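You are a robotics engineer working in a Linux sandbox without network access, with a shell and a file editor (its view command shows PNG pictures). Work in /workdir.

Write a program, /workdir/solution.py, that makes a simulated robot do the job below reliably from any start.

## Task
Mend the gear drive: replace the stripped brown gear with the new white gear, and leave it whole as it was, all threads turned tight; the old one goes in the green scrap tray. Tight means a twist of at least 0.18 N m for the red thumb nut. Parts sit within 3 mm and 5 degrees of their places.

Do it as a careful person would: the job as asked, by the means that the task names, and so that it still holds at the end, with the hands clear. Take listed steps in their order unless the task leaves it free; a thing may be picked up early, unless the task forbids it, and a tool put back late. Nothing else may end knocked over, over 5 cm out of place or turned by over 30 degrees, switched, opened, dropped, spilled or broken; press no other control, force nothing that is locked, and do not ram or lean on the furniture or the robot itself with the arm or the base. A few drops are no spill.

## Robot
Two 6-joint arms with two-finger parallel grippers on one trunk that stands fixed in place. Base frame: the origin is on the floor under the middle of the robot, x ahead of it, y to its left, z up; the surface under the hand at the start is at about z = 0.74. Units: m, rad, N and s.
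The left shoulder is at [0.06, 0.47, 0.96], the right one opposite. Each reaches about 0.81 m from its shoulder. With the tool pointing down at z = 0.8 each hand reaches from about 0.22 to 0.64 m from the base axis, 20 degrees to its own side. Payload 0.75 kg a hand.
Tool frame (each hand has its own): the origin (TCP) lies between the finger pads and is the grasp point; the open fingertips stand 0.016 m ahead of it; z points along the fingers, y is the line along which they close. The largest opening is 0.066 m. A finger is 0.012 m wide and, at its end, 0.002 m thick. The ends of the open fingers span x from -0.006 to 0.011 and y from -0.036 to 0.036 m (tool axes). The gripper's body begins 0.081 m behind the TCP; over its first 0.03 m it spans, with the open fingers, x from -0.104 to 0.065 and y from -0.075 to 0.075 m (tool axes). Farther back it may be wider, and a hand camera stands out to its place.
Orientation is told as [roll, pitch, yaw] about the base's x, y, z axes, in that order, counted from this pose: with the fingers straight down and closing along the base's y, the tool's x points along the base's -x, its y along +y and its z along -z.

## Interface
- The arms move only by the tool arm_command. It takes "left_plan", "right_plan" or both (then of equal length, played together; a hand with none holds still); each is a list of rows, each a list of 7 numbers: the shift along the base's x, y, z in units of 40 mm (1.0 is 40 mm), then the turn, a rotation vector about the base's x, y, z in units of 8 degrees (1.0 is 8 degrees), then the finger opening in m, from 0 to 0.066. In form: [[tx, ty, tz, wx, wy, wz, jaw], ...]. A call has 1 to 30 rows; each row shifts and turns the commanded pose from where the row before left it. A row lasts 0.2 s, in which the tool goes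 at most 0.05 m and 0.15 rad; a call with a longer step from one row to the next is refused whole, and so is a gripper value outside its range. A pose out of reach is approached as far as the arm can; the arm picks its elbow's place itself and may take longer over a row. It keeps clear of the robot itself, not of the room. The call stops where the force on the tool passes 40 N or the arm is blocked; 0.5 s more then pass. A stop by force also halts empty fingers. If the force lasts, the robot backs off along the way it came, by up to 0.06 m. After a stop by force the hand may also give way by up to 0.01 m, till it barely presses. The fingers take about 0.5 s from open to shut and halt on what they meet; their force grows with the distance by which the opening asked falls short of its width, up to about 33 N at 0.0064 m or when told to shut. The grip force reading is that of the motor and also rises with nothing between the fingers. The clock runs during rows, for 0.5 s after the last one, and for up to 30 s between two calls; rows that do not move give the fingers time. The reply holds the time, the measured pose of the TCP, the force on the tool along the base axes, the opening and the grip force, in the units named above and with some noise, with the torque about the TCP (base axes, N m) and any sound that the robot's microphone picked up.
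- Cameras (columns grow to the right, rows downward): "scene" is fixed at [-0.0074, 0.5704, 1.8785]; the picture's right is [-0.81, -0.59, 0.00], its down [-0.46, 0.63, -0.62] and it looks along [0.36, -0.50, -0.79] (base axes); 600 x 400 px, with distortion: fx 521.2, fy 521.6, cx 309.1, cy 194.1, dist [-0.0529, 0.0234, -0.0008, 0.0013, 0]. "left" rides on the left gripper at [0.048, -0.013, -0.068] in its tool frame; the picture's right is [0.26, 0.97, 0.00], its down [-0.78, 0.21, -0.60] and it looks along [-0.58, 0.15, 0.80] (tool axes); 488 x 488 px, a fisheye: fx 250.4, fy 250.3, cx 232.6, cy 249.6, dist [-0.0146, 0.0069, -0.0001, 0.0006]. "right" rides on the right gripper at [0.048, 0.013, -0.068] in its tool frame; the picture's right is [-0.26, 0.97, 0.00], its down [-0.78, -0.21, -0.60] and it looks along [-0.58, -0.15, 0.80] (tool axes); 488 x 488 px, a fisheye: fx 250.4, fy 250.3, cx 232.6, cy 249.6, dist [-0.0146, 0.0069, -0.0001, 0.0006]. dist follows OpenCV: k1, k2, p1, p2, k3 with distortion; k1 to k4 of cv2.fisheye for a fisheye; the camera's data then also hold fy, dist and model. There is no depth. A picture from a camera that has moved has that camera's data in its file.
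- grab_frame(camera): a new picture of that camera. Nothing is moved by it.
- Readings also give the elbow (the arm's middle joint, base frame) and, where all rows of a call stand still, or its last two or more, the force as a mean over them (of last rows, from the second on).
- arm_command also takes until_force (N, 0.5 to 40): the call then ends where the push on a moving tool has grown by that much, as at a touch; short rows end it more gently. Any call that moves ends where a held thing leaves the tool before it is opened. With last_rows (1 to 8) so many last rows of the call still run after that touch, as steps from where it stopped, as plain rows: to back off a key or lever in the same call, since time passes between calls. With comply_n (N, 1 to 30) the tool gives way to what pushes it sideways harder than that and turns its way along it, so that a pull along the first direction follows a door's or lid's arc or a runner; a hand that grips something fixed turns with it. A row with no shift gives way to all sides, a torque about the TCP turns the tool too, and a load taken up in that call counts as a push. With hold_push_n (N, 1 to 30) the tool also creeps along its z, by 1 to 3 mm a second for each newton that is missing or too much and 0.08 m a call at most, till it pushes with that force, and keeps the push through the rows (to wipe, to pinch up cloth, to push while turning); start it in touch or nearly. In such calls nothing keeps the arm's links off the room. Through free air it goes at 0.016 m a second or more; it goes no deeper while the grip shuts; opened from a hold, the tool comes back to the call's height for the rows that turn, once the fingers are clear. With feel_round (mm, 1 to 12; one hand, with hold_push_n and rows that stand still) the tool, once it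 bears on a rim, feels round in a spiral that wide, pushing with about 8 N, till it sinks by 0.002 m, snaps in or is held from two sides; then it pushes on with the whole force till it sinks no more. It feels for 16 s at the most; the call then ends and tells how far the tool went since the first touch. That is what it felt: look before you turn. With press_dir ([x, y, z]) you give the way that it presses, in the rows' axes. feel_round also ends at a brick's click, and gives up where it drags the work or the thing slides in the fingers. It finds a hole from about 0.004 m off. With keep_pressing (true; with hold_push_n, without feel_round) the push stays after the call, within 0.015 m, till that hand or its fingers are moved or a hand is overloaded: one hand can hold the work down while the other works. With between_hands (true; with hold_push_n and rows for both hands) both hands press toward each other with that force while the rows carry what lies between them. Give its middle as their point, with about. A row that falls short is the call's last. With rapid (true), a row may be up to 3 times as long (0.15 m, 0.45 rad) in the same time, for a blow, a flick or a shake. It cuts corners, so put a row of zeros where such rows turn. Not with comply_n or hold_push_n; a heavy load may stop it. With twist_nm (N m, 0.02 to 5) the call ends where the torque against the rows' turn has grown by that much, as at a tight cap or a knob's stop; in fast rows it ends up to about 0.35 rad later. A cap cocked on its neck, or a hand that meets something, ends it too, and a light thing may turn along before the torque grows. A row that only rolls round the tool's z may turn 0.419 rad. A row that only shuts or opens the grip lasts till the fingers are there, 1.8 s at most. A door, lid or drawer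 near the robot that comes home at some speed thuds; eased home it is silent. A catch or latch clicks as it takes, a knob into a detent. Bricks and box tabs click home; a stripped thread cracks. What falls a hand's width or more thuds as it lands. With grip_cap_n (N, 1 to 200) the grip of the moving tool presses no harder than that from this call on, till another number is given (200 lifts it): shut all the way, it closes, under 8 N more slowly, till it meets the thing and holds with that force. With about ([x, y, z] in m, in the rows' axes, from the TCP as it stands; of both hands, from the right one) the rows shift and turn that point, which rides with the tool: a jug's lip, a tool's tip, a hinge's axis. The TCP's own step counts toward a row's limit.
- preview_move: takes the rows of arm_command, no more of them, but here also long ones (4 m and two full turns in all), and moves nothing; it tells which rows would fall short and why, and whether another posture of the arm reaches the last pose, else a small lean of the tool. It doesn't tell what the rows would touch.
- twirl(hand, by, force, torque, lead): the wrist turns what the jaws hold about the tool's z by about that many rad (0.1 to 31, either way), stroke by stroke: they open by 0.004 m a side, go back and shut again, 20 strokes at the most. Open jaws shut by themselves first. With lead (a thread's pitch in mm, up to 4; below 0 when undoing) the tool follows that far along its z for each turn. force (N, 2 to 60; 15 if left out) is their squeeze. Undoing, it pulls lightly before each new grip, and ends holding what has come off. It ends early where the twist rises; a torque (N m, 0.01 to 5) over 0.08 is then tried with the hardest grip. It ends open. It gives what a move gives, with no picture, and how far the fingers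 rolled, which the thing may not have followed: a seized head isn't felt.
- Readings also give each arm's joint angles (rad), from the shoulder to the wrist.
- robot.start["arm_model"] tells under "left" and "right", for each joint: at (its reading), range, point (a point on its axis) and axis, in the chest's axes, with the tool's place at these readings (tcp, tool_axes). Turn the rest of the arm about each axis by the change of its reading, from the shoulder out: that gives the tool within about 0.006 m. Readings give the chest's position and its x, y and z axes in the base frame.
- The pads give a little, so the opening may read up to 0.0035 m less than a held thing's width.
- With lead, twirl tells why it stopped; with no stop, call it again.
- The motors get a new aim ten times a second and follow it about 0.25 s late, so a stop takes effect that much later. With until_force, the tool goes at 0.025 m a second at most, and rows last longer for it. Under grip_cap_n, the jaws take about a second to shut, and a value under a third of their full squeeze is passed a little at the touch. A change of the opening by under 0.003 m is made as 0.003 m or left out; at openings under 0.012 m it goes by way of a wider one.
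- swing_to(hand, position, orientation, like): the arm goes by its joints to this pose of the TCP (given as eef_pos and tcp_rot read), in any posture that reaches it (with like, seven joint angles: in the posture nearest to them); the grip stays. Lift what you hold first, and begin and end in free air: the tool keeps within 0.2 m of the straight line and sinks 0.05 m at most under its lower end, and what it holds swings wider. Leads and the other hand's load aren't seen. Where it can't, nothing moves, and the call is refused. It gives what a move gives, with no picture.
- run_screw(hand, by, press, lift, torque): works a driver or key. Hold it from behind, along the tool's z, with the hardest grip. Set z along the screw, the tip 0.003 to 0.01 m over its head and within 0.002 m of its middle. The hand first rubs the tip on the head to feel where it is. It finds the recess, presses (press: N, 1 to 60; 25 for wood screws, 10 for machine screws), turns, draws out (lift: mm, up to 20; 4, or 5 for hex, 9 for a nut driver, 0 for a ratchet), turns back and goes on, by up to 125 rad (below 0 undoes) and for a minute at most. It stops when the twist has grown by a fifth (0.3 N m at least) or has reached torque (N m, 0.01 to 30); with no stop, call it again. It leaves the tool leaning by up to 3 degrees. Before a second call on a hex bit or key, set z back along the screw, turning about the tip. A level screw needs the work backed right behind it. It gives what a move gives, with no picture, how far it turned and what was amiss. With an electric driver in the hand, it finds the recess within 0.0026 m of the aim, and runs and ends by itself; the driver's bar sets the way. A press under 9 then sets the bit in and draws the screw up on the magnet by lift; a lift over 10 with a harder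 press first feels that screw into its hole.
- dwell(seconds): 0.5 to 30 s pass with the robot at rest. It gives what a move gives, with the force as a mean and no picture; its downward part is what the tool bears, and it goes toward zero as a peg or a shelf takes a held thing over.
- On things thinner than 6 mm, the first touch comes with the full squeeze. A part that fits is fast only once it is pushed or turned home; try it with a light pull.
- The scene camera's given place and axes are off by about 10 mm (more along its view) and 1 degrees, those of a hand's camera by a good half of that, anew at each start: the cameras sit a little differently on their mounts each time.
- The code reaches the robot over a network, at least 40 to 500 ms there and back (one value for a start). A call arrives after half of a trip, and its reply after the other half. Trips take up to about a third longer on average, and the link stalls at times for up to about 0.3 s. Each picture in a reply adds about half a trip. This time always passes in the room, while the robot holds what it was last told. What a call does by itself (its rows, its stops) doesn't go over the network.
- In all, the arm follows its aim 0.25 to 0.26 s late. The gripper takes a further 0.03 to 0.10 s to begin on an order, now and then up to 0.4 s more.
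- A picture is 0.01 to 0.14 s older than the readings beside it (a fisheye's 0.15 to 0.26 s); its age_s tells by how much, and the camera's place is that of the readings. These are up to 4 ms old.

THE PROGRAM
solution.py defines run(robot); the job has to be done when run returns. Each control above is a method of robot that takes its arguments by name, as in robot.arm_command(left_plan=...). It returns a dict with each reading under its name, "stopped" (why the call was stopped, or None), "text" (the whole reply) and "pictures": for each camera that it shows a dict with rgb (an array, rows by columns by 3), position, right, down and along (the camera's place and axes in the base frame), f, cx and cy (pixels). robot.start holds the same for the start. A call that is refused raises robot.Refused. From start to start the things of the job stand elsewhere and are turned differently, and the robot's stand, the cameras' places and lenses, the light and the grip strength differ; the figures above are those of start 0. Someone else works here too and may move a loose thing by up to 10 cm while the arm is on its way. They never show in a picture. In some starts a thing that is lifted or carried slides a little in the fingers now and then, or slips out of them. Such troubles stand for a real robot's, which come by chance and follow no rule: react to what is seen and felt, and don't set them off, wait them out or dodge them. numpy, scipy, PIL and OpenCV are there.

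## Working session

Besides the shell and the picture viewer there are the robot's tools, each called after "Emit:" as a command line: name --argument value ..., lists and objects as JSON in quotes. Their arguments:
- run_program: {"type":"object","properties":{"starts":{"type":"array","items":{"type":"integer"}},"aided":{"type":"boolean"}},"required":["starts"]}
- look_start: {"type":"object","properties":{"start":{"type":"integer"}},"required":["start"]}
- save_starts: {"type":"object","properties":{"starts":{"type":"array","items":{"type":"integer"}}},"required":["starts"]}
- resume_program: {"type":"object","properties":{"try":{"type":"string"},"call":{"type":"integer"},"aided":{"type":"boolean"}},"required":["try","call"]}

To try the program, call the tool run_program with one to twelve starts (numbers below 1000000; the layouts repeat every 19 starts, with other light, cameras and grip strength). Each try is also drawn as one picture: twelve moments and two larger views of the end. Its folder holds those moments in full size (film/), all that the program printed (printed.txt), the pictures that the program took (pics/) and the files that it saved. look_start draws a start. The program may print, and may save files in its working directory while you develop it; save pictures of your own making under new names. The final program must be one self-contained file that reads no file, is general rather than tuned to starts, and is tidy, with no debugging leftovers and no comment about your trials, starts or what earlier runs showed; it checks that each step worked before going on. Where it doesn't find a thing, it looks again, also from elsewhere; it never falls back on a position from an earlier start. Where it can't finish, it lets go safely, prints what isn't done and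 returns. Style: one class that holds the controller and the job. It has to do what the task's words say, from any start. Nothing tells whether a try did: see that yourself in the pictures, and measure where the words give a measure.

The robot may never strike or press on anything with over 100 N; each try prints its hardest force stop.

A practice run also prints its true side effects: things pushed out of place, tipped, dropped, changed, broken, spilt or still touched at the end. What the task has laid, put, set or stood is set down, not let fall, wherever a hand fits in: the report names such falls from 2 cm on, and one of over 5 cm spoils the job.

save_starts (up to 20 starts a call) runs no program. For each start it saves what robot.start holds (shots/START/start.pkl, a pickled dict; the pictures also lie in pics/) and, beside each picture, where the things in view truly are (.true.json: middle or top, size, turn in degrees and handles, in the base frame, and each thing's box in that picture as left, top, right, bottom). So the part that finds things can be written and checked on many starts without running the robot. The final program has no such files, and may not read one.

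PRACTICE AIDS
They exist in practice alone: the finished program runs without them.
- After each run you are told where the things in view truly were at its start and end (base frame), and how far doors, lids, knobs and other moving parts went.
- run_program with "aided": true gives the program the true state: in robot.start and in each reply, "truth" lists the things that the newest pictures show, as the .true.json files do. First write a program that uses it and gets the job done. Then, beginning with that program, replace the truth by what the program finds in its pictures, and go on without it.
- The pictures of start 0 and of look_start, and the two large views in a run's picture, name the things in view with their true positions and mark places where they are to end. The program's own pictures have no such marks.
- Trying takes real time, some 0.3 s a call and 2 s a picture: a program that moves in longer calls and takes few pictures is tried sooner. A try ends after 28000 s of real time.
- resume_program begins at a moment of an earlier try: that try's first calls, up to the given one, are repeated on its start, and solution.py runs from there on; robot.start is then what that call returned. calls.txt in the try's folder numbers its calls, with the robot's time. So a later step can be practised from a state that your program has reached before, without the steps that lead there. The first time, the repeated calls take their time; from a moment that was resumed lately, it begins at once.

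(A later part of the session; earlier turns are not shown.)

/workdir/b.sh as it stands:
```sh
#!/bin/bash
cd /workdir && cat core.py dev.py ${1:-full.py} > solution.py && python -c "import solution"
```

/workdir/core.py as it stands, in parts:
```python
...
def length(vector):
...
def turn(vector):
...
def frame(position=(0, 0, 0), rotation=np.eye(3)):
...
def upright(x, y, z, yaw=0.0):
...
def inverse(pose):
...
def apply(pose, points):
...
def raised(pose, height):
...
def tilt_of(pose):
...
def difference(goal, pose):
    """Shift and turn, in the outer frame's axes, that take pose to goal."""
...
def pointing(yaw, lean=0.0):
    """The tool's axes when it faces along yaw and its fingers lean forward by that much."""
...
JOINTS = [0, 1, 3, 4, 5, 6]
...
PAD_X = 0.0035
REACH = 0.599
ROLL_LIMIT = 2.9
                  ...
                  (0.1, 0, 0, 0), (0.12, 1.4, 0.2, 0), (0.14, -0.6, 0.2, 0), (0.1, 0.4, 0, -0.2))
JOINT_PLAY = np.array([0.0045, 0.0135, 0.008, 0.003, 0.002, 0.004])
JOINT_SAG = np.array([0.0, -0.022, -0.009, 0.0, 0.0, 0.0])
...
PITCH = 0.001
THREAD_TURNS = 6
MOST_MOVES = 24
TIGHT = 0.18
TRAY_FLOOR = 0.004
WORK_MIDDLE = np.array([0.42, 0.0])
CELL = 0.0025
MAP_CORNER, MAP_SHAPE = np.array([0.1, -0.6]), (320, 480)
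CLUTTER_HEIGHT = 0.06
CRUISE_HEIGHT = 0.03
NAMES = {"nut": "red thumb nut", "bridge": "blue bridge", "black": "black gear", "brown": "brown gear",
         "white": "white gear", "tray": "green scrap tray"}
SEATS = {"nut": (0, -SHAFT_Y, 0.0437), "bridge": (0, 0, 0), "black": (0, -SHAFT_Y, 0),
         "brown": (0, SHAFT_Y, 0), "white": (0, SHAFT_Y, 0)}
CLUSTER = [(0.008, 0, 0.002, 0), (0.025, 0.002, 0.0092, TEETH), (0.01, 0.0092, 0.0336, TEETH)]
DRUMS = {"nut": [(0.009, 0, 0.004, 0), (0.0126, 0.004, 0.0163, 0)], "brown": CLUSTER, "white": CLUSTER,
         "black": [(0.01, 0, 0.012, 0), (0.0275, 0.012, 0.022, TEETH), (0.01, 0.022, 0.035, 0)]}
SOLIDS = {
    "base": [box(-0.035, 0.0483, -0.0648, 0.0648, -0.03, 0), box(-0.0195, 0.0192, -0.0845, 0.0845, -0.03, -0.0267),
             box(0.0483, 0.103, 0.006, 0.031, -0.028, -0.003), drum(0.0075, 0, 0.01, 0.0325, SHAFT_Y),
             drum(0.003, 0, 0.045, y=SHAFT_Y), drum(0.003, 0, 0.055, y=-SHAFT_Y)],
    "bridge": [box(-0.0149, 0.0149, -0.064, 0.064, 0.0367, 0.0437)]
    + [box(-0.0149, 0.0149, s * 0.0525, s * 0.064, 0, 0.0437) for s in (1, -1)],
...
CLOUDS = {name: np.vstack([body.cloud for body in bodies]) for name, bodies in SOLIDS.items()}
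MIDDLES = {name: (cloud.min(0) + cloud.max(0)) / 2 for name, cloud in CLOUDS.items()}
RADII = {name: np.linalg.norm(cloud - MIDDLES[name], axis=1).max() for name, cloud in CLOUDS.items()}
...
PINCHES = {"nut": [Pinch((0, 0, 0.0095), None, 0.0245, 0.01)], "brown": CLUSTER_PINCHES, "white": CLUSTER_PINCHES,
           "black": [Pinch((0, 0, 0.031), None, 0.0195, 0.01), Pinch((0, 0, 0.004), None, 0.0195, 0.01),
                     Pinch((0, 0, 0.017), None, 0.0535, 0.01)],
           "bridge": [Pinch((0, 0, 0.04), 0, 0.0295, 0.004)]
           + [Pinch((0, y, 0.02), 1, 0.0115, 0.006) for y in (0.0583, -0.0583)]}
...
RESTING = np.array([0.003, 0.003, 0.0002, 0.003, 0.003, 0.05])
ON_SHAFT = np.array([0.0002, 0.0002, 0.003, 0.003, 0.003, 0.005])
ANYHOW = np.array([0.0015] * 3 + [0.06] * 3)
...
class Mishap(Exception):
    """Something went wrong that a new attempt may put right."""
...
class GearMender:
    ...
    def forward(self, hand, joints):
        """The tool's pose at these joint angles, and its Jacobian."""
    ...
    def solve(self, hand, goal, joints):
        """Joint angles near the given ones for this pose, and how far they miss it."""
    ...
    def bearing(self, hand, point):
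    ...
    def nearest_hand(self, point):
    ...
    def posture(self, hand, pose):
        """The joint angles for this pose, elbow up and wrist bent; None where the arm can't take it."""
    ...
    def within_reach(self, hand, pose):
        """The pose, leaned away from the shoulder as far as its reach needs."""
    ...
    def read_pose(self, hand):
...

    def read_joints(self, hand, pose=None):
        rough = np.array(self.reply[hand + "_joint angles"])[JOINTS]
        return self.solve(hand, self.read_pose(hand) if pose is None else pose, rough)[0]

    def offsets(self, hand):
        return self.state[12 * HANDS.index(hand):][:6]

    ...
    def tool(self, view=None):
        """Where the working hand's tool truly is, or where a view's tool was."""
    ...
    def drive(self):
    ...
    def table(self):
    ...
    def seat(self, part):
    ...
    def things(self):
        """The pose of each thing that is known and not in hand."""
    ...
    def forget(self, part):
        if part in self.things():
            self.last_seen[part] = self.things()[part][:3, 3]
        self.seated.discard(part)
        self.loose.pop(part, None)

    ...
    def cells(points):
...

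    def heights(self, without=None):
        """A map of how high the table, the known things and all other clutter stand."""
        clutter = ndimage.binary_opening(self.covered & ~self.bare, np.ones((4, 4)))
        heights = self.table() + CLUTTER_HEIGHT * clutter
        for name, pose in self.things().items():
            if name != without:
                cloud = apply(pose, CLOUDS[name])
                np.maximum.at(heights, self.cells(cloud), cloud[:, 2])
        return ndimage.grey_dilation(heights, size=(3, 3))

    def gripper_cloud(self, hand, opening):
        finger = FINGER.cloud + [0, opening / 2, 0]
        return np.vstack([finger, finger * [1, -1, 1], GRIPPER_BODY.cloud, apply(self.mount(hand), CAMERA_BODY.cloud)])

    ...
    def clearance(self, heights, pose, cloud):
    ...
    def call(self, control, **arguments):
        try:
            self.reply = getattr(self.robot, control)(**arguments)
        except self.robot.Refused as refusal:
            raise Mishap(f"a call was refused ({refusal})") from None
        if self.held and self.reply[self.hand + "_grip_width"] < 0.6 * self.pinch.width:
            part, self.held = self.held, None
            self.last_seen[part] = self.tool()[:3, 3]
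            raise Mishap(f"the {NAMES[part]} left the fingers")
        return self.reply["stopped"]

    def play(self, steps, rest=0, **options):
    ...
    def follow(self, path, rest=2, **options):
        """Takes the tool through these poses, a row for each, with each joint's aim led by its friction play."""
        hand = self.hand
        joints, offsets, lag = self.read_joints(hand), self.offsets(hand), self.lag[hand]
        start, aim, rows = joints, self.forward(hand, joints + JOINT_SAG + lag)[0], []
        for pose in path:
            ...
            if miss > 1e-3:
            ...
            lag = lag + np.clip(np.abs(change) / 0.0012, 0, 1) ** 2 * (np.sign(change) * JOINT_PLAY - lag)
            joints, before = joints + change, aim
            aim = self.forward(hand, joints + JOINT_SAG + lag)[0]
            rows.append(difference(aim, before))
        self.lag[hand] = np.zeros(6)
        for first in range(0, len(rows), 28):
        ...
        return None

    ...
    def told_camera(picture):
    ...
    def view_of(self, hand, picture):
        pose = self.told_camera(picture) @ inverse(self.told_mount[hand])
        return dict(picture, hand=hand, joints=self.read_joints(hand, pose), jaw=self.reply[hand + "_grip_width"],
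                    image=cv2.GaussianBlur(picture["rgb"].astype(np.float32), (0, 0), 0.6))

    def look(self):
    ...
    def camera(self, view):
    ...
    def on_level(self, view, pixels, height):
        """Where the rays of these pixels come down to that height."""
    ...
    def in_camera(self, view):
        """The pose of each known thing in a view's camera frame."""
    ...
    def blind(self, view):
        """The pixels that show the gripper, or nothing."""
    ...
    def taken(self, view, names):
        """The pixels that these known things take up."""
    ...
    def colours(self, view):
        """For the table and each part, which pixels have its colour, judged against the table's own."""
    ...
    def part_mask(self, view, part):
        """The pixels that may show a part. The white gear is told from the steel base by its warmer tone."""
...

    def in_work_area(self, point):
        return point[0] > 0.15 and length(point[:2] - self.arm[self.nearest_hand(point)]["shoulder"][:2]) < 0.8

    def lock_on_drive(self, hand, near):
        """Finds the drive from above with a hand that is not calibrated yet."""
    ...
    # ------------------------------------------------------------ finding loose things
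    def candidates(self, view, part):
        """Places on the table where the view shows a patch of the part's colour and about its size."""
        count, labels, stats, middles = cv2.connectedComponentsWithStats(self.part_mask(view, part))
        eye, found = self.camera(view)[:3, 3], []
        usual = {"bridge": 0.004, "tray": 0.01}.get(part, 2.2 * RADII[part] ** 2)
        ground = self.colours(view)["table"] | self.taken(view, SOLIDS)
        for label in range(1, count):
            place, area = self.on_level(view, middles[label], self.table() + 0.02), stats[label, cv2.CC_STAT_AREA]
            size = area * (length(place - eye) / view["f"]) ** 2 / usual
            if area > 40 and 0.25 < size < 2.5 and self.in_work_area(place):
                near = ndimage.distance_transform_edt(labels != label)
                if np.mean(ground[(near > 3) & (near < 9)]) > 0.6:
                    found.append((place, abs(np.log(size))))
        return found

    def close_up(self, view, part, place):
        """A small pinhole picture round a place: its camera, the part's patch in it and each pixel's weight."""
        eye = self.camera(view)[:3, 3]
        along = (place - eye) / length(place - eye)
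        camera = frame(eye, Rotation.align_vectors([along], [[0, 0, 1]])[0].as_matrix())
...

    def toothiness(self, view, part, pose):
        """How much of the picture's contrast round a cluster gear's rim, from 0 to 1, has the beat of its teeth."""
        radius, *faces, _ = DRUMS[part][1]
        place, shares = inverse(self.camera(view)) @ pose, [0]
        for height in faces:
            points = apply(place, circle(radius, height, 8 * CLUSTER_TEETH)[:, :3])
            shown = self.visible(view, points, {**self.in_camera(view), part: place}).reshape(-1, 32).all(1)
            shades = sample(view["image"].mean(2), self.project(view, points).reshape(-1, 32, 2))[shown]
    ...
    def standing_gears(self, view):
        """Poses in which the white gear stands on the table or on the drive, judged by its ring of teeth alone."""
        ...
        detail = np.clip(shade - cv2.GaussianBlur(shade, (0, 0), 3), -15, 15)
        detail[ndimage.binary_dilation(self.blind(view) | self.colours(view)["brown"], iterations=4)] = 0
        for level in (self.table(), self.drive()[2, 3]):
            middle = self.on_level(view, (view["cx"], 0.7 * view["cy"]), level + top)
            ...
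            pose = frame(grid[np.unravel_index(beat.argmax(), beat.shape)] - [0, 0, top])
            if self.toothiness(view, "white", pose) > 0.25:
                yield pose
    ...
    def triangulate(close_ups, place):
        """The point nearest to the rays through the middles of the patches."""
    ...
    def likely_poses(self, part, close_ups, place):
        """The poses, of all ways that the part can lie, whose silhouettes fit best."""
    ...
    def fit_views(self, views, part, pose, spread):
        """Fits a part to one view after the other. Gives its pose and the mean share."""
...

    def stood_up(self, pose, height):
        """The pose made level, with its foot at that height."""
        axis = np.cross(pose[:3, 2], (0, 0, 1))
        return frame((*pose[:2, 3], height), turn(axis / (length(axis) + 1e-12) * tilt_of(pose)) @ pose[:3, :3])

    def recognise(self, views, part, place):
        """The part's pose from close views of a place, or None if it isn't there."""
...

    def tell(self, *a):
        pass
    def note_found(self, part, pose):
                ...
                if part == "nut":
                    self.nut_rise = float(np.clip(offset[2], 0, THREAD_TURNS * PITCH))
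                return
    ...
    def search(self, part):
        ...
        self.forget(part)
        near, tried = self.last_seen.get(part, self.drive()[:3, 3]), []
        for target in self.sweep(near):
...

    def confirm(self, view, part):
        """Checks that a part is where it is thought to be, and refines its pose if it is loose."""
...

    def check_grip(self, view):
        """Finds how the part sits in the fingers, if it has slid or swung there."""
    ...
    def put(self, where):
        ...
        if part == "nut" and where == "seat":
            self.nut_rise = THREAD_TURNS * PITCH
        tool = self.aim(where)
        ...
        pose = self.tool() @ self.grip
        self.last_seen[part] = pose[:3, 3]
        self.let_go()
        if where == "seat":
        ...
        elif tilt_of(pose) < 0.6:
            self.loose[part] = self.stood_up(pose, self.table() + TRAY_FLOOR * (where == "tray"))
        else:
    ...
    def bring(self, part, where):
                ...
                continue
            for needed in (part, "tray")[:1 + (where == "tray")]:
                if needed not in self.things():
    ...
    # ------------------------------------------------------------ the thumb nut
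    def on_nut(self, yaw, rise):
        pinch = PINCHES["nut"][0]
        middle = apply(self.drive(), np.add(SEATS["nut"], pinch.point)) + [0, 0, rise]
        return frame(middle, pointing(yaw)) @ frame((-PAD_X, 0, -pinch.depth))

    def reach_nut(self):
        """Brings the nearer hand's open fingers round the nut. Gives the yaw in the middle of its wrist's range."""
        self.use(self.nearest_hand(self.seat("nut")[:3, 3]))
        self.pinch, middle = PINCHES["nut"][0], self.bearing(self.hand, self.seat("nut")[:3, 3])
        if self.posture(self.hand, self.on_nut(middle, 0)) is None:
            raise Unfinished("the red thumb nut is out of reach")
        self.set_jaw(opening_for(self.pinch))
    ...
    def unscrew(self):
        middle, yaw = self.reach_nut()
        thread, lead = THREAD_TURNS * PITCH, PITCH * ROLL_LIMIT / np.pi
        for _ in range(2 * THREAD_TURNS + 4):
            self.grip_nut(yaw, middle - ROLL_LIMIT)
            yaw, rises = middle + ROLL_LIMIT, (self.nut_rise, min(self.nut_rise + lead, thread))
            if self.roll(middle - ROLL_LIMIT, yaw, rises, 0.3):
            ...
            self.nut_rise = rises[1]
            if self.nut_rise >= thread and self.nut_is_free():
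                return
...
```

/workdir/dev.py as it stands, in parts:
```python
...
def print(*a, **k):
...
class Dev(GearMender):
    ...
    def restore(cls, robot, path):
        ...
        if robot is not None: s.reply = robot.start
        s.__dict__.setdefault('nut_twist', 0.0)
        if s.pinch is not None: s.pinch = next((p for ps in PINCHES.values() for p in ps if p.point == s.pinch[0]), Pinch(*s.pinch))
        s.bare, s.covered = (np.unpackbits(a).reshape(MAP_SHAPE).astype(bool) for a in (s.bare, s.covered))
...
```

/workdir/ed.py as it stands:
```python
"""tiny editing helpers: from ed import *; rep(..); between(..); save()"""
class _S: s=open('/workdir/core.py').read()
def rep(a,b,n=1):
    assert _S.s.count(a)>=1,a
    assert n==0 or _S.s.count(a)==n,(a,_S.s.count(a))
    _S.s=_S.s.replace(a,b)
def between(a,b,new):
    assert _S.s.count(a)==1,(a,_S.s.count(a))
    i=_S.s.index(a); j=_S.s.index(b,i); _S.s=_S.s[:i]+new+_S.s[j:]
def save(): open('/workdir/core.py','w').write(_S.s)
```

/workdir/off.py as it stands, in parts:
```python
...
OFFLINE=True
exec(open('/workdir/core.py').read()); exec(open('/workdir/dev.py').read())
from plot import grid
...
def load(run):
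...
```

```bash
cd /workdir && cat > t25.py <<'E'
from off import *
for run,i in (('016_start12',25),('016_start12',38),('017_start0',0),('017_start11',12),('017_start11',35),('017_start13',16),('017_start18',4),('017_start3',12)):
    L=load(run); m,v=L[i]
    Q=m.seat('white') if 'white' in m.seated else next(mm.loose['white'] for mm,_ in L if 'white' in mm.loose)
    if i<12: m.state=L[14][0].state
    m.loose.pop('white',None); m.seated.discard('white')
    print(run,i,Q[:3,3].round(4),[(g[:3,3].round(4),round(m.toothiness(v,'white',g),2)) for g in m.standing_gears(v)])
E
python t25.py
```

```text
016_start12 25 [0.3384 0.1975 0.7374] [(array([0.3397, 0.1983, 0.7376]), np.float32(0.92)), (array([0.3313, 0.1128, 0.7676]), np.float32(0.29))]
016_start12 38 [0.4268 0.0852 0.7676] [(array([0.3379, 0.1215, 0.7376]), np.float32(0.41)), (array([0.4272, 0.0852, 0.7676]), np.float32(0.76))]Traceback (most recent call last):
  File "/workdir/t25.py", line 4, in <module>
    Q=m.seat('white') if 'white' in m.seated else next(mm.loose['white'] for mm,_ in L if 'white' in mm.loose)
                                                  ~~~~^^^^^^^^^^^^^^^^^^^^^^^^^^^^^^^^^^^^^^^^^^^^^^^^^^^^^^^^
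StopIteration
```

```bash
cd /workdir && python - <<'E'
from ed import *
rep('''        detail[ndimage.binary_dilation(self.blind(view) | self.colours(view)["brown"], iterations=4)] = 0
''','''        others = ndimage.binary_opening(self.colours(view)["brown"] | self.colours(view)["black"], iterations=4)
        detail[ndimage.binary_dilation(others, iterations=8) | self.blind(view) | self.taken(view, ["black", "brown"])] = 0
''')
save()
E
sed -i "s/    Q=m.seat('white') if 'white' in m.seated else next(mm.loose\['white'\] for mm,_ in L if 'white' in mm.loose)/    Q=m.seat('white') if 'white' in m.seated else next((mm.loose['white'] for mm,_ in L if 'white' in mm.loose),np.eye(4))/" t25.py; python t25.py; OMP_NUM_THREADS=1 python t22.py | cut -c1-70
```

```text
016_start12 25 [0.3384 0.1975 0.7374] [(array([0.3397, 0.1983, 0.7376]), np.float32(0.92))]
016_start12 38 [0.4268 0.0852 0.7676] [(array([0.4272, 0.0852, 0.7676]), np.float32(0.76))]
017_start0 0 [0. 0. 0.] [(array([0.3613, 0.0898, 0.7388]), np.float32(0.54)), (array([0.3586, 0.0851, 0.7688]), np.float32(0.3))]
017_start11 12 [ 0.3354 -0.0159  0.7381] [(array([ 0.3335, -0.016 ,  0.7386]), np.float32(0.56))]
017_start11 35 [ 0.429  -0.0265  0.7686] [(array([ 0.4306, -0.0263,  0.7686]), np.float32(0.72))]
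017_start13 16 [0.3256 0.124  0.7337] [(array([0.3248, 0.1263, 0.738 ]), np.float32(0.92))]
017_start18 4 [0.2959 0.1343 0.7389] [(array([0.2948, 0.1355, 0.7394]), np.float32(0.74))]
017_start3 12 [0.3112 0.0073 0.7389] [(array([0.3095, 0.0073, 0.7395]), np.float32(0.57))]
table 0 0.2 61 ring 0.97 wrong 2 cand 1.0 share [0.5  0.56 0.61] iou [
table 0.2 0.26 53 ring 1.0 wrong 0 cand 0.98 share [0.36 0.6  0.68] io
table 0.26 0.33 46 ring 0.85 wrong 2 cand 0.91 share [0.32 0.65 0.71] 
table 0.33 1 7 ring 0.71 wrong 0 cand 1.0 share [0.73 0.74 0.78] iou [
seat 0 0.2 13 ring 0.92 wrong 1 cand 0.0 share [0.54 0.55 0.59] iou [0
seat 0.2 0.26 2 ring 1.0 wrong 0 cand 0.0 share [0.78 0.78 0.78] iou [
seat 0.26 0.33 1 ring 1.0 wrong 0 cand 0.0 share [0.78 0.78 0.78] iou 
016_start1 7 table 0.33 False [0.84 0.26 0.24 0.03 0.   0.  ]
016_start1 9 table 0.26 False [0.71 0.49 0.77 0.05 1.   0.  ]
016_start12 6 table 0.31 True [0.76 0.87 0.09 0.03 0.   0.  ]
017_start0 0 table 0.28 True [0.68 0.9  0.6  0.05 1.   1.  ]
017_start0 1 table 0.25 True [0.59 0.41 0.56 0.06 1.   0.  ]
017_start0 6 table 0.3 True [0.74 0.46 0.45 0.05 1.   0.  ]
017_start0 7 table 0.3 False [0.78 0.27 0.24 0.06 0.   0.  ]
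017_start0 9 table 0.24 False [0.71 0.31 0.59 0.04 1.   0.  ]
017_start0 16 table 0.2 True [0.5  0.87 0.34 0.04 1.   0.  ]
017_start0 24 table 0.31 False [0.32 0.3  0.09 0.03 0.   0.  ]
017_start10 7 table 0.31 True [0.74 0.84 0.07 0.03 0.   0.  ]
017_start11 35 seat 0.15 None [0.68 0.94 0.65 0.05 0.   1.  ]
017_start13 6 table 0.3 True [0.74 0.9  0.35 0.03 0.   1.  ]
017_start13 16 table 0.18 True [0.7  0.95 0.92 0.05 0.   1.  ]
017_start13 17 table 0.18 True [0.73 0.94 0.89 0.04 0.   1.  ]
017_start3 0 table 0.25 True [0.68 0.57 0.92 0.03 1.   0.  ]
017_start6 8 table 0.29 True [0.76 0.85 0.16 0.03 0.   0.  ]
```

```bash
cd /workdir && cp core.py core_v2.py && python - <<'E'
from ed import *
# constants
rep("REACH = 0.599","REACH = 0.594")
rep("CRUISE_HEIGHT = 0.03","CRUISE_HEIGHT = 0.04")
rep("WORK_MIDDLE = np.array([0.42, 0.0])\n","WORK_MIDDLE = np.array([0.42, 0.0])\nWORK_RADIUS = 0.4\n")
# views take their joints from the readings
between("    def read_joints(self, hand, pose=None):","    def offsets(",'''    def read_joints(self, hand):
        return self.solve(hand, self.read_pose(hand), np.array(self.reply[hand + "_joint angles"])[JOINTS])[0]

''')
rep('''        pose = self.told_camera(picture) @ inverse(self.told_mount[hand])
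        return dict(picture, hand=hand, joints=self.read_joints(hand, pose), jaw=self.reply[hand + "_grip_width"],
''','''        return dict(picture, hand=hand, joints=self.read_joints(hand), jaw=self.reply[hand + "_grip_width"],
''')
# gentle joints
rep('''            joints, before = joints + change, aim
            aim = self.forward(hand, joints + JOINT_SAG + lag)[0]
            rows.append(difference(aim, before))
''','''            count = int(1 + np.abs(change[:3]).max() / JOINT_STRIDE)
            for _ in range(count):
                joints, before = joints + change / count, aim
                aim = self.forward(hand, joints + JOINT_SAG + lag)[0]
                rows.append(difference(aim, before))
''')
rep("JOINT_PLAY = np","JOINT_STRIDE = 0.13\nJOINT_PLAY = np")
rep('"""Takes the tool through these poses, a row for each, with each joint\'s aim led by its friction play."""','"""Takes the tool through these poses, with each joint\'s aim led by its sag and its friction play."""')
# ghosts and floors
rep("            self.last_seen[part] = self.things()[part][:3, 3]\n","            self.last_seen[part] = self.things()[part]\n")
rep('''        """A map of how high the table, the known things and all other clutter stand."""''','''        """A map of how high the table, the things (lost ones where they were last) and all other clutter stand."""''')
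rep('''        for name, pose in self.things().items():
            if name != without:
                cloud''','''        for name, pose in {**self.last_seen, **self.things()}.items():
            if name not in (without, self.held):
                cloud''')
rep('''    def gripper_cloud(''','''    def floor(self, point):
        """The height of what a part stands on at this place: the drive's plate, the tray's floor or the table."""
        for name in {"base", "tray"} & set(self.things()):
            pose, corners = self.things()[name], SOLIDS[name][0].corners
            local = apply(inverse(pose), point)
            if ((corners.min(0) < local) & (local < corners.max(0)))[:2].all():
                return pose[2, 3] + corners[:, 2].max()
        return self.table()

    def gripper_cloud(''')
rep("            self.last_seen[part] = self.tool()[:3, 3]\n","            self.last_seen[part] = upright(*self.tool()[:2, 3], self.table())\n")
rep('''    def in_work_area(self, point):
        return point[0] > 0.15 and length(point[:2] - self.arm[self.nearest_hand(point)]["shoulder"][:2]) < 0.8

''','')
between("    def candidates(self, view, part):","    def close_up(",'''    def candidates(self, view, part):
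        """Places where the view shows a patch of the part's colour and about its size, each with how odd its size is."""
        count, labels, stats, middles = cv2.connectedComponentsWithStats(self.part_mask(view, part))
        eye, heights = self.camera(view)[:3, 3], self.heights(part, clutter=0)
        usual = {"bridge": 0.004, "tray": 0.01}.get(part, 2.2 * RADII[part] ** 2)
        ground = self.colours(view)["table"] | self.colours(view)["tray"] | self.taken(view, SOLIDS)
        found = [(apply(pose, MIDDLES[part]), 0) for pose in self.standing_gears(view)] if part == "white" else []
        for label in range(1, count):
            ray = self.on_level(view, middles[label], self.table() + np.arange(0.1, -0.002, -0.002)[:, None])
            place = ray[max(0, np.argmax(ray[:, 2] < heights[self.cells(ray)] + 0.001) - 8)]
            area = stats[label, cv2.CC_STAT_AREA]
            size = area * (length(place - eye) / view["f"]) ** 2 / usual
            if area > 40 and 0.25 < size < 2.5:
                near = ndimage.distance_transform_edt(labels != label)
                if np.mean(ground[(near > 3) & (near < 9)]) > 0.6:
                    found.append((place, abs(np.log(size))))
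        return [(place, odd) for place, odd in found if length(place[:2] - WORK_MIDDLE) < WORK_RADIUS]

''')
rep("    def heights(self, without=None):","    def heights(self, without=None, clutter=CLUTTER_HEIGHT):")
rep('''        clutter = ndimage.binary_opening(self.covered & ~self.bare, np.ones((4, 4)))
        heights = self.table() + CLUTTER_HEIGHT * clutter
''','''        heights = self.table() + clutter * ndimage.binary_opening(self.covered & ~self.bare, np.ones((4, 4)))
''')
between("    def recognise(self","    def tell(self",'''    def likeness(self, views, part, pose, close_ups):
        """How well a pose explains the part's colour. The white gear, which has little, has to show its teeth."""
        overlap = self.overlap(part, pose, close_ups)
        if part != "white":
            return overlap
        return max(overlap, 0.8) if max(self.toothiness(view, pose) for view in views) > 0.22 else overlap - 0.3

    def hypotheses(self, views, part, close_ups, place):
        """The poses worth fitting for a part near a place, each with how far it may be off."""
        if part in SEATS and length(self.seat(part)[:2, 3] - place[:2]) < 0.03:
            yield self.seat(part), ON_SHAFT
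        if part == "white":
            yield from ((pose, RESTING) for view in views for pose in self.standing_gears(view))
        poses = list(self.likely_poses(part, close_ups, place))
        enough = max(0.45, max(self.overlap(part, pose, close_ups) for pose in poses) - 0.12)
        for pose in poses:
            if self.overlap(part, pose, close_ups) > enough:
                if part != "tray":
                    yield pose, ANYHOW
                if tilt_of(pose) < 0.35 and abs(pose[2, 3] - self.floor(pose[:3, 3])) < 0.012:
                    yield self.stood_up(pose), RESTING

    def recognise(self, views, part, place):
        """The part's pose from close views of a place, or None if it isn't there."""
        for _ in range(2):
            close_ups = [self.close_up(view, part, place) for view in views]
            place = self.triangulate(close_ups, place)
        heights, results = self.heights(part), []
        for start, spread in self.hypotheses(views, part, close_ups, place):
            found, share = self.fit_views(views, part, start, spread)
            likeness = self.likeness(views, part, found, close_ups)
            afloat = max(0, self.clearance(heights, found, CLOUDS[part]) - 0.002)
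            sunk = max(0, self.table() - 0.002 - apply(found, CLOUDS[part])[:, 2].min())
            merit = likeness + share - 20 * (afloat + sunk) + 0.1 * (spread is not ANYHOW) + 0.01 * found[2, 2]
            self.tell(part, found, likeness, share, merit)
            results.append((merit, found))
        merit, pose = max(results, key=lambda result: result[0], default=(0, None))
        return pose if merit > 1.25 else None

''')
rep('''    def stood_up(self, pose, height):
        """The pose made level, with its foot at that height."""
        axis = np.cross(pose[:3, 2], (0, 0, 1))
        return frame((*pose[:2, 3], height), turn(axis / (length(axis) + 1e-12) * tilt_of(pose)) @ pose[:3, :3])
''','''    def stood_up(self, pose):
        """The pose made level, with its foot on the floor under it."""
        axis = np.cross(pose[:3, 2], (0, 0, 1))
        level = turn(axis / (length(axis) + 1e-12) * tilt_of(pose)) @ pose[:3, :3]
        return frame((*pose[:2, 3], self.floor(pose[:3, 3])), level)
''')
rep('''    def toothiness(self, view, part, pose):
        """How much of the picture's contrast round a cluster gear's rim, from 0 to 1, has the beat of its teeth."""
        radius, *faces, _ = DRUMS[part][1]
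''','''    def toothiness(self, view, pose):
        """How much of the picture's contrast round the white gear's rim, from 0 to 1, has the beat of its teeth."""
        radius, *faces, _ = CLUSTER[1]
''')
rep("{**self.in_camera(view), part: place}).reshape(-1, 32)",'{**self.in_camera(view), "white": place}).reshape(-1, 32)')
rep('self.toothiness(view, "white", pose) > 0.25','self.toothiness(view, pose) > 0.25')
rep("        near, tried = self.last_seen.get(part, self.drive()[:3, 3]), []","        near, tried = self.last_seen.get(part, self.drive())[:3, 3], []")
between("    def confirm(self, view, part):","    def check_grip(",'''    def shows(self, view, part):
        """Whether a view shows a part where it is thought to be. If so, the pose of a loose one is refined."""
        pose = self.things()[part]
        spread = ON_SHAFT if part in self.seated else RESTING if tilt_of(pose) < 0.03 else ANYHOW
        found, share = self.fit_views([view], part, pose, spread)
        likeness = self.likeness([view], part, found, [self.close_up(view, part, apply(found, MIDDLES[part]))])
        self.tell(part, found, likeness, share, None)
        there = share > 0.35 and share + likeness > 1.15
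        if part in self.seated:
            return there and length(found[:3, 3] - pose[:3, 3]) < 0.004
        if there:
            self.loose[part] = found
        return there

    def confirm(self, view, part):
        """Makes sure of a part's place by this view or, as the arm may have been swaying, by a later one."""
        if not self.shows(view, part):
            self.call("dwell", seconds=0.5)
            if not self.shows(self.look(), part):
                self.forget(part)
                raise Mishap(f"the {NAMES[part]} is not where it was expected")

''')
rep("        self.last_seen[part] = pose[:3, 3]\n","        self.last_seen[part] = pose\n")
rep('self.stood_up(pose, self.table() + TRAY_FLOOR * (where == "tray"))','self.stood_up(pose)')
rep('''            for needed in (part, "tray")[:1 + (where == "tray")]:''','''            for needed in ("tray", part) if where == "tray" else (part,):''')
between("    def on_nut(self","    def reach_nut(",'''    def on_nut(self, yaw, rise):
        """The tool's pose round the nut. Near the end of the arm's reach it leans a little, alike at every yaw."""
        pinch, middle = PINCHES["nut"][0], apply(self.drive(), np.add(SEATS["nut"], PINCHES["nut"][0].point))
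        held, facing = frame((-PAD_X, 0, -pinch.depth)), pointing(self.bearing(self.hand, middle))
        lean = self.within_reach(self.hand, raised(frame(middle, facing) @ held, THREAD))[:3, :3] @ facing.T
        return raised(frame(middle, lean @ pointing(yaw)) @ held, rise)

''')
rep('''        if self.posture(self.hand, self.on_nut(middle, 0)) is None:
''','''        if self.on_nut(middle, 0)[2, 2] > -np.cos(0.15):
''')
rep("THREAD_TURNS = 6\n","THREAD_TURNS = 6\nTHREAD = THREAD_TURNS * PITCH\n")
rep("0, THREAD_TURNS * PITCH))","0, THREAD))")
rep("self.nut_rise = THREAD_TURNS * PITCH","self.nut_rise = THREAD")
rep("        thread, lead = THREAD_TURNS * PITCH, PITCH * ROLL_LIMIT / np.pi\n","        lead = PITCH * ROLL_LIMIT / np.pi\n")
rep("self.nut_rise + lead, thread)","self.nut_rise + lead, THREAD)")
rep("self.nut_rise >= thread","self.nut_rise >= THREAD")
save()
E
grep -n "last_seen\|on_level\|in_work_area" core.py
python - <<'E'
s=open('/workdir/dev.py').read()
s=s.replace("        s.__dict__.setdefault('nut_twist', 0.0)\n","        s.__dict__.setdefault('nut_twist', 0.0); s.last_seen = {k: p if p.shape == (4, 4) else frame(p) for k, p in s.last_seen.items()}\n")
open('/workdir/dev.py','w').write(s)
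E
```

```text
302:        self.last_seen = {}
416:            self.last_seen[part] = self.things()[part]
428:        for name, pose in {**self.last_seen, **self.things()}.items():
469:            self.last_seen[part] = upright(*self.tool()[:2, 3], self.table())
626:    def on_level(self, view, pixels, height):
921:            nut = self.on_level(view, red, level + 0.055)[:, :2]
922:            bar = self.on_level(view, blue, level + 0.04)[:, :2]
991:            ray = self.on_level(view, middles[label], self.table() + np.arange(0.1, -0.002, -0.002)[:, None])
1053:            middle = self.on_level(view, (view["cx"], 0.7 * view["cy"]), level + top)
1183:        near, tried = self.last_seen.get(part, self.drive())[:3, 3], []
1422:        self.last_seen[part] = pose
```

```bash
cd /workdir && cat > t26.py <<'E'
from off import *
import time
def cands(run,i,part,pre=None):
    m,v=load(run)[i]
    if pre: pre(m)
    print(run,i,part,[(p.round(3),round(s,2)) for p,s in m.candidates(v,part)])
def rec(run,ii,part,place=None):
    L=load(run); m=L[ii[0]][0]; m.quiet=True; m.tell=lambda *a:R.append(a); R=[]
    if place is None: place=apply(m.tool(L[ii[0]][1]),(0,0,0.06+1.2*RADII[part]))
    t=time.time(); p=m.recognise([L[i][1] for i in ii],part,np.array(place))
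    R.sort(key=lambda a:-a[4])
    print(run,ii,part,'%.1fs'%(time.time()-t),None if p is None else (p[:3,3].round(4),round(np.degrees(tilt_of(p)))),[np.round(a[2:],2) for a in R[:2]])
cands('017_start10',19,'nut'); cands('017_start10',24,'nut'); cands('017_start2',48,'brown'); cands('017_start6',35,'white'); cands('017_start18',38,'white')
rec('017_start0',[16,17],'white'); rec('017_start6',[36,37],'white'); rec('017_start10',[20,21],'nut',(.43,-.01,.82)); rec('017_start13',[16,17],'white')
import re
for run in ('017_start18','017_start6'):
    t=open(f'runs/{run}/log.txt').read()
    hits=re.findall(r'v(\d+) white[^\n]*\n[^\n]*v(\d+) white[^\n]*\n   = white mid (\[.*?\]) tilt (\d+) iou (\S+) share (\S+) merit (\S+)',t)
    seen=set()
    for a,b,mid,tilt,iou,share,merit in hits:
        if float(merit)>1.1 and int(a)>30 and a not in seen and len(seen)<4: seen.add(a); print('  old',mid,tilt,iou,share,merit); rec(run,[int(a),int(b)],'white')
E
python t26.py
```

```text
017_start10 19 nut [(array([ 0.464, -0.15 ,  0.755]), np.float64(1.3)), (array([ 0.421, -0.021,  0.839]), np.float64(0.15))]
017_start10 24 nut [(array([ 0.463, -0.153,  0.755]), np.float64(0.87)), (array([ 0.416, -0.026,  0.839]), np.float64(0.17))]
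017_start2 48 brown [(array([0.588, 0.033, 0.759]), np.float64(0.09))]
017_start6 35 white [(array([ 0.484, -0.27 ,  0.754]), np.float64(0.93)), (array([ 0.418, -0.078,  0.83 ]), np.float64(0.46))]
017_start18 38 white [(array([0.42 , 0.082, 0.786]), 0)]
017_start0 [16, 17] white 1.5s (array([0.3636, 0.0906, 0.7391]), 0) [array([0.87, 0.43, 1.41]), array([0.86, 0.43, 1.4 ])]
017_start6 [36, 37] white 1.7s (array([ 0.425 , -0.0735,  0.7698]), 0) [array([0.8 , 0.61, 1.52]), array([0.8 , 0.59, 1.5 ])]
017_start10 [20, 21] nut 0.7s (array([ 0.4261, -0.0172,  0.8127]), 0) [array([0.89, 0.71, 1.71]), array([0.91, 0.32, 1.24])]
017_start13 [16, 17] white 1.6s (array([0.3252, 0.1252, 0.7378]), 0) [array([0.94, 0.58, 1.62]), array([0.94, 0.57, 1.62])]
  old [ 0.5649 -0.2291  0.7634] 8 0.85 0.43 1.30
017_start18 [49, 50] white 1.3s None [array([0.49, 0.37, 0.97]), array([0.51, 0.42, 0.94])]
  old [ 0.5659 -0.2319  0.765 ] 14 0.77 0.39 1.17
017_start18 [54, 55] white 1.2s None [array([0.52, 0.4 , 0.9 ]), array([0.53, 0.34, 0.78])]
  old [ 0.5641 -0.2313  0.7641] 7 0.83 0.44 1.28
017_start18 [59, 60] white 1.3s None [array([0.48, 0.42, 1.01]), array([0.53, 0.4 , 0.94])]
  old [ 0.5646 -0.2278  0.7613] 6 0.83 0.44 1.28
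017_start18 [64, 65] white 1.4s None [array([0.51, 0.39, 1.01]), array([0.52, 0.42, 0.96])]
  old [ 0.4343 -0.071   0.7535] 155 0.66 0.53 1.16
017_start6 [43, 44] white 1.6s (array([ 0.4248, -0.0734,  0.7707]), 0) [array([0.8 , 0.64, 1.55]), array([0.8 , 0.57, 1.48])]
  old [ 0.5635 -0.3892  0.7602] 6 0.78 0.44 1.23
017_start6 [62, 63] white 1.5s None [array([0.49, 0.41, 1.01]), array([0.49, 0.4 , 1.  ])]
  old [ 0.5663 -0.3874  0.7566] 8 0.79 0.43 1.22
017_start6 [66, 67] white 1.5s None [array([0.45, 0.44, 1.  ]), array([0.44, 0.43, 0.99])]
  old [ 0.5659 -0.385   0.755 ] 1 0.76 0.43 1.20
017_start6 [70, 71] white 1.7s None [array([0.46, 0.43, 1.  ]), array([0.46, 0.43, 1.  ])]
```

```bash
cd /workdir && cat > t27.py <<'E'
from off import *
for run,pairs in (('017_start0',[(18,19),(21,22)]),('017_start10',[(22,23)]),('017_start18',[(40,41),(49,50)]),('017_start6',[(62,63),(38,39)])):
  L=load(run)
  for ii in pairs:
    for part in ('black','nut','brown'):
        m=L[ii[0]][0]; m.quiet=True; m.forget(part)
        for place,odd in m.candidates(L[ii[0]][1],part):
            R=[]; m.tell=lambda *a:R.append(a)
            p=m.recognise([L[i][1] for i in ii],part,place); R.sort(key=lambda a:-a[4])
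            print(run,ii,part,place.round(3),round(odd,2),None if p is None else (p[:3,3].round(4),round(np.degrees(tilt_of(p)))),[np.round(a[2:],2) for a in R[:1]])
E
python t27.py
```

```text
017_start0 (18, 19) black [ 0.468 -0.299  0.755] 0.38 None [array([0.5 , 0.24, 0.74])]
017_start0 (18, 19) black [ 0.587 -0.257  0.755] 0.04 None [array([0.63, 0.22, 0.86])]
017_start0 (21, 22) black [ 0.469 -0.304  0.755] 0.46 None [array([0.45, 0.26, 0.7 ])]
017_start0 (21, 22) black [ 0.583 -0.257  0.755] 0.04 None [array([0.62, 0.24, 0.85])]
017_start18 (40, 41) black [ 0.47  -0.195  0.756] 0.47 None [array([0.5 , 0.23, 0.73])]
017_start18 (40, 41) black [ 0.58  -0.144  0.756] 0.26 None [array([0.79, 0.24, 1.03])]
017_start18 (49, 50) black [ 0.471 -0.205  0.756] 0.45 None [array([0.54, 0.24, 0.78])]
017_start18 (49, 50) black [ 0.575 -0.132  0.756] 0.27 None [array([0.81, 0.28, 1.09])]
017_start6 (62, 63) black [ 0.467 -0.368  0.754] 0.19 None [array([0.5, 0.2, 0.5])]
017_start6 (62, 63) black [ 0.578 -0.281  0.754] 0.07 None [array([0.68, 0.24, 0.8 ])]
017_start6 (38, 39) nut [ 0.472 -0.243  0.754] 0.55 None []
```

```bash
cd /workdir && ./b.sh && python -c "import ast;ast.parse(open('solution.py').read())"
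```

```text
(no output)
```

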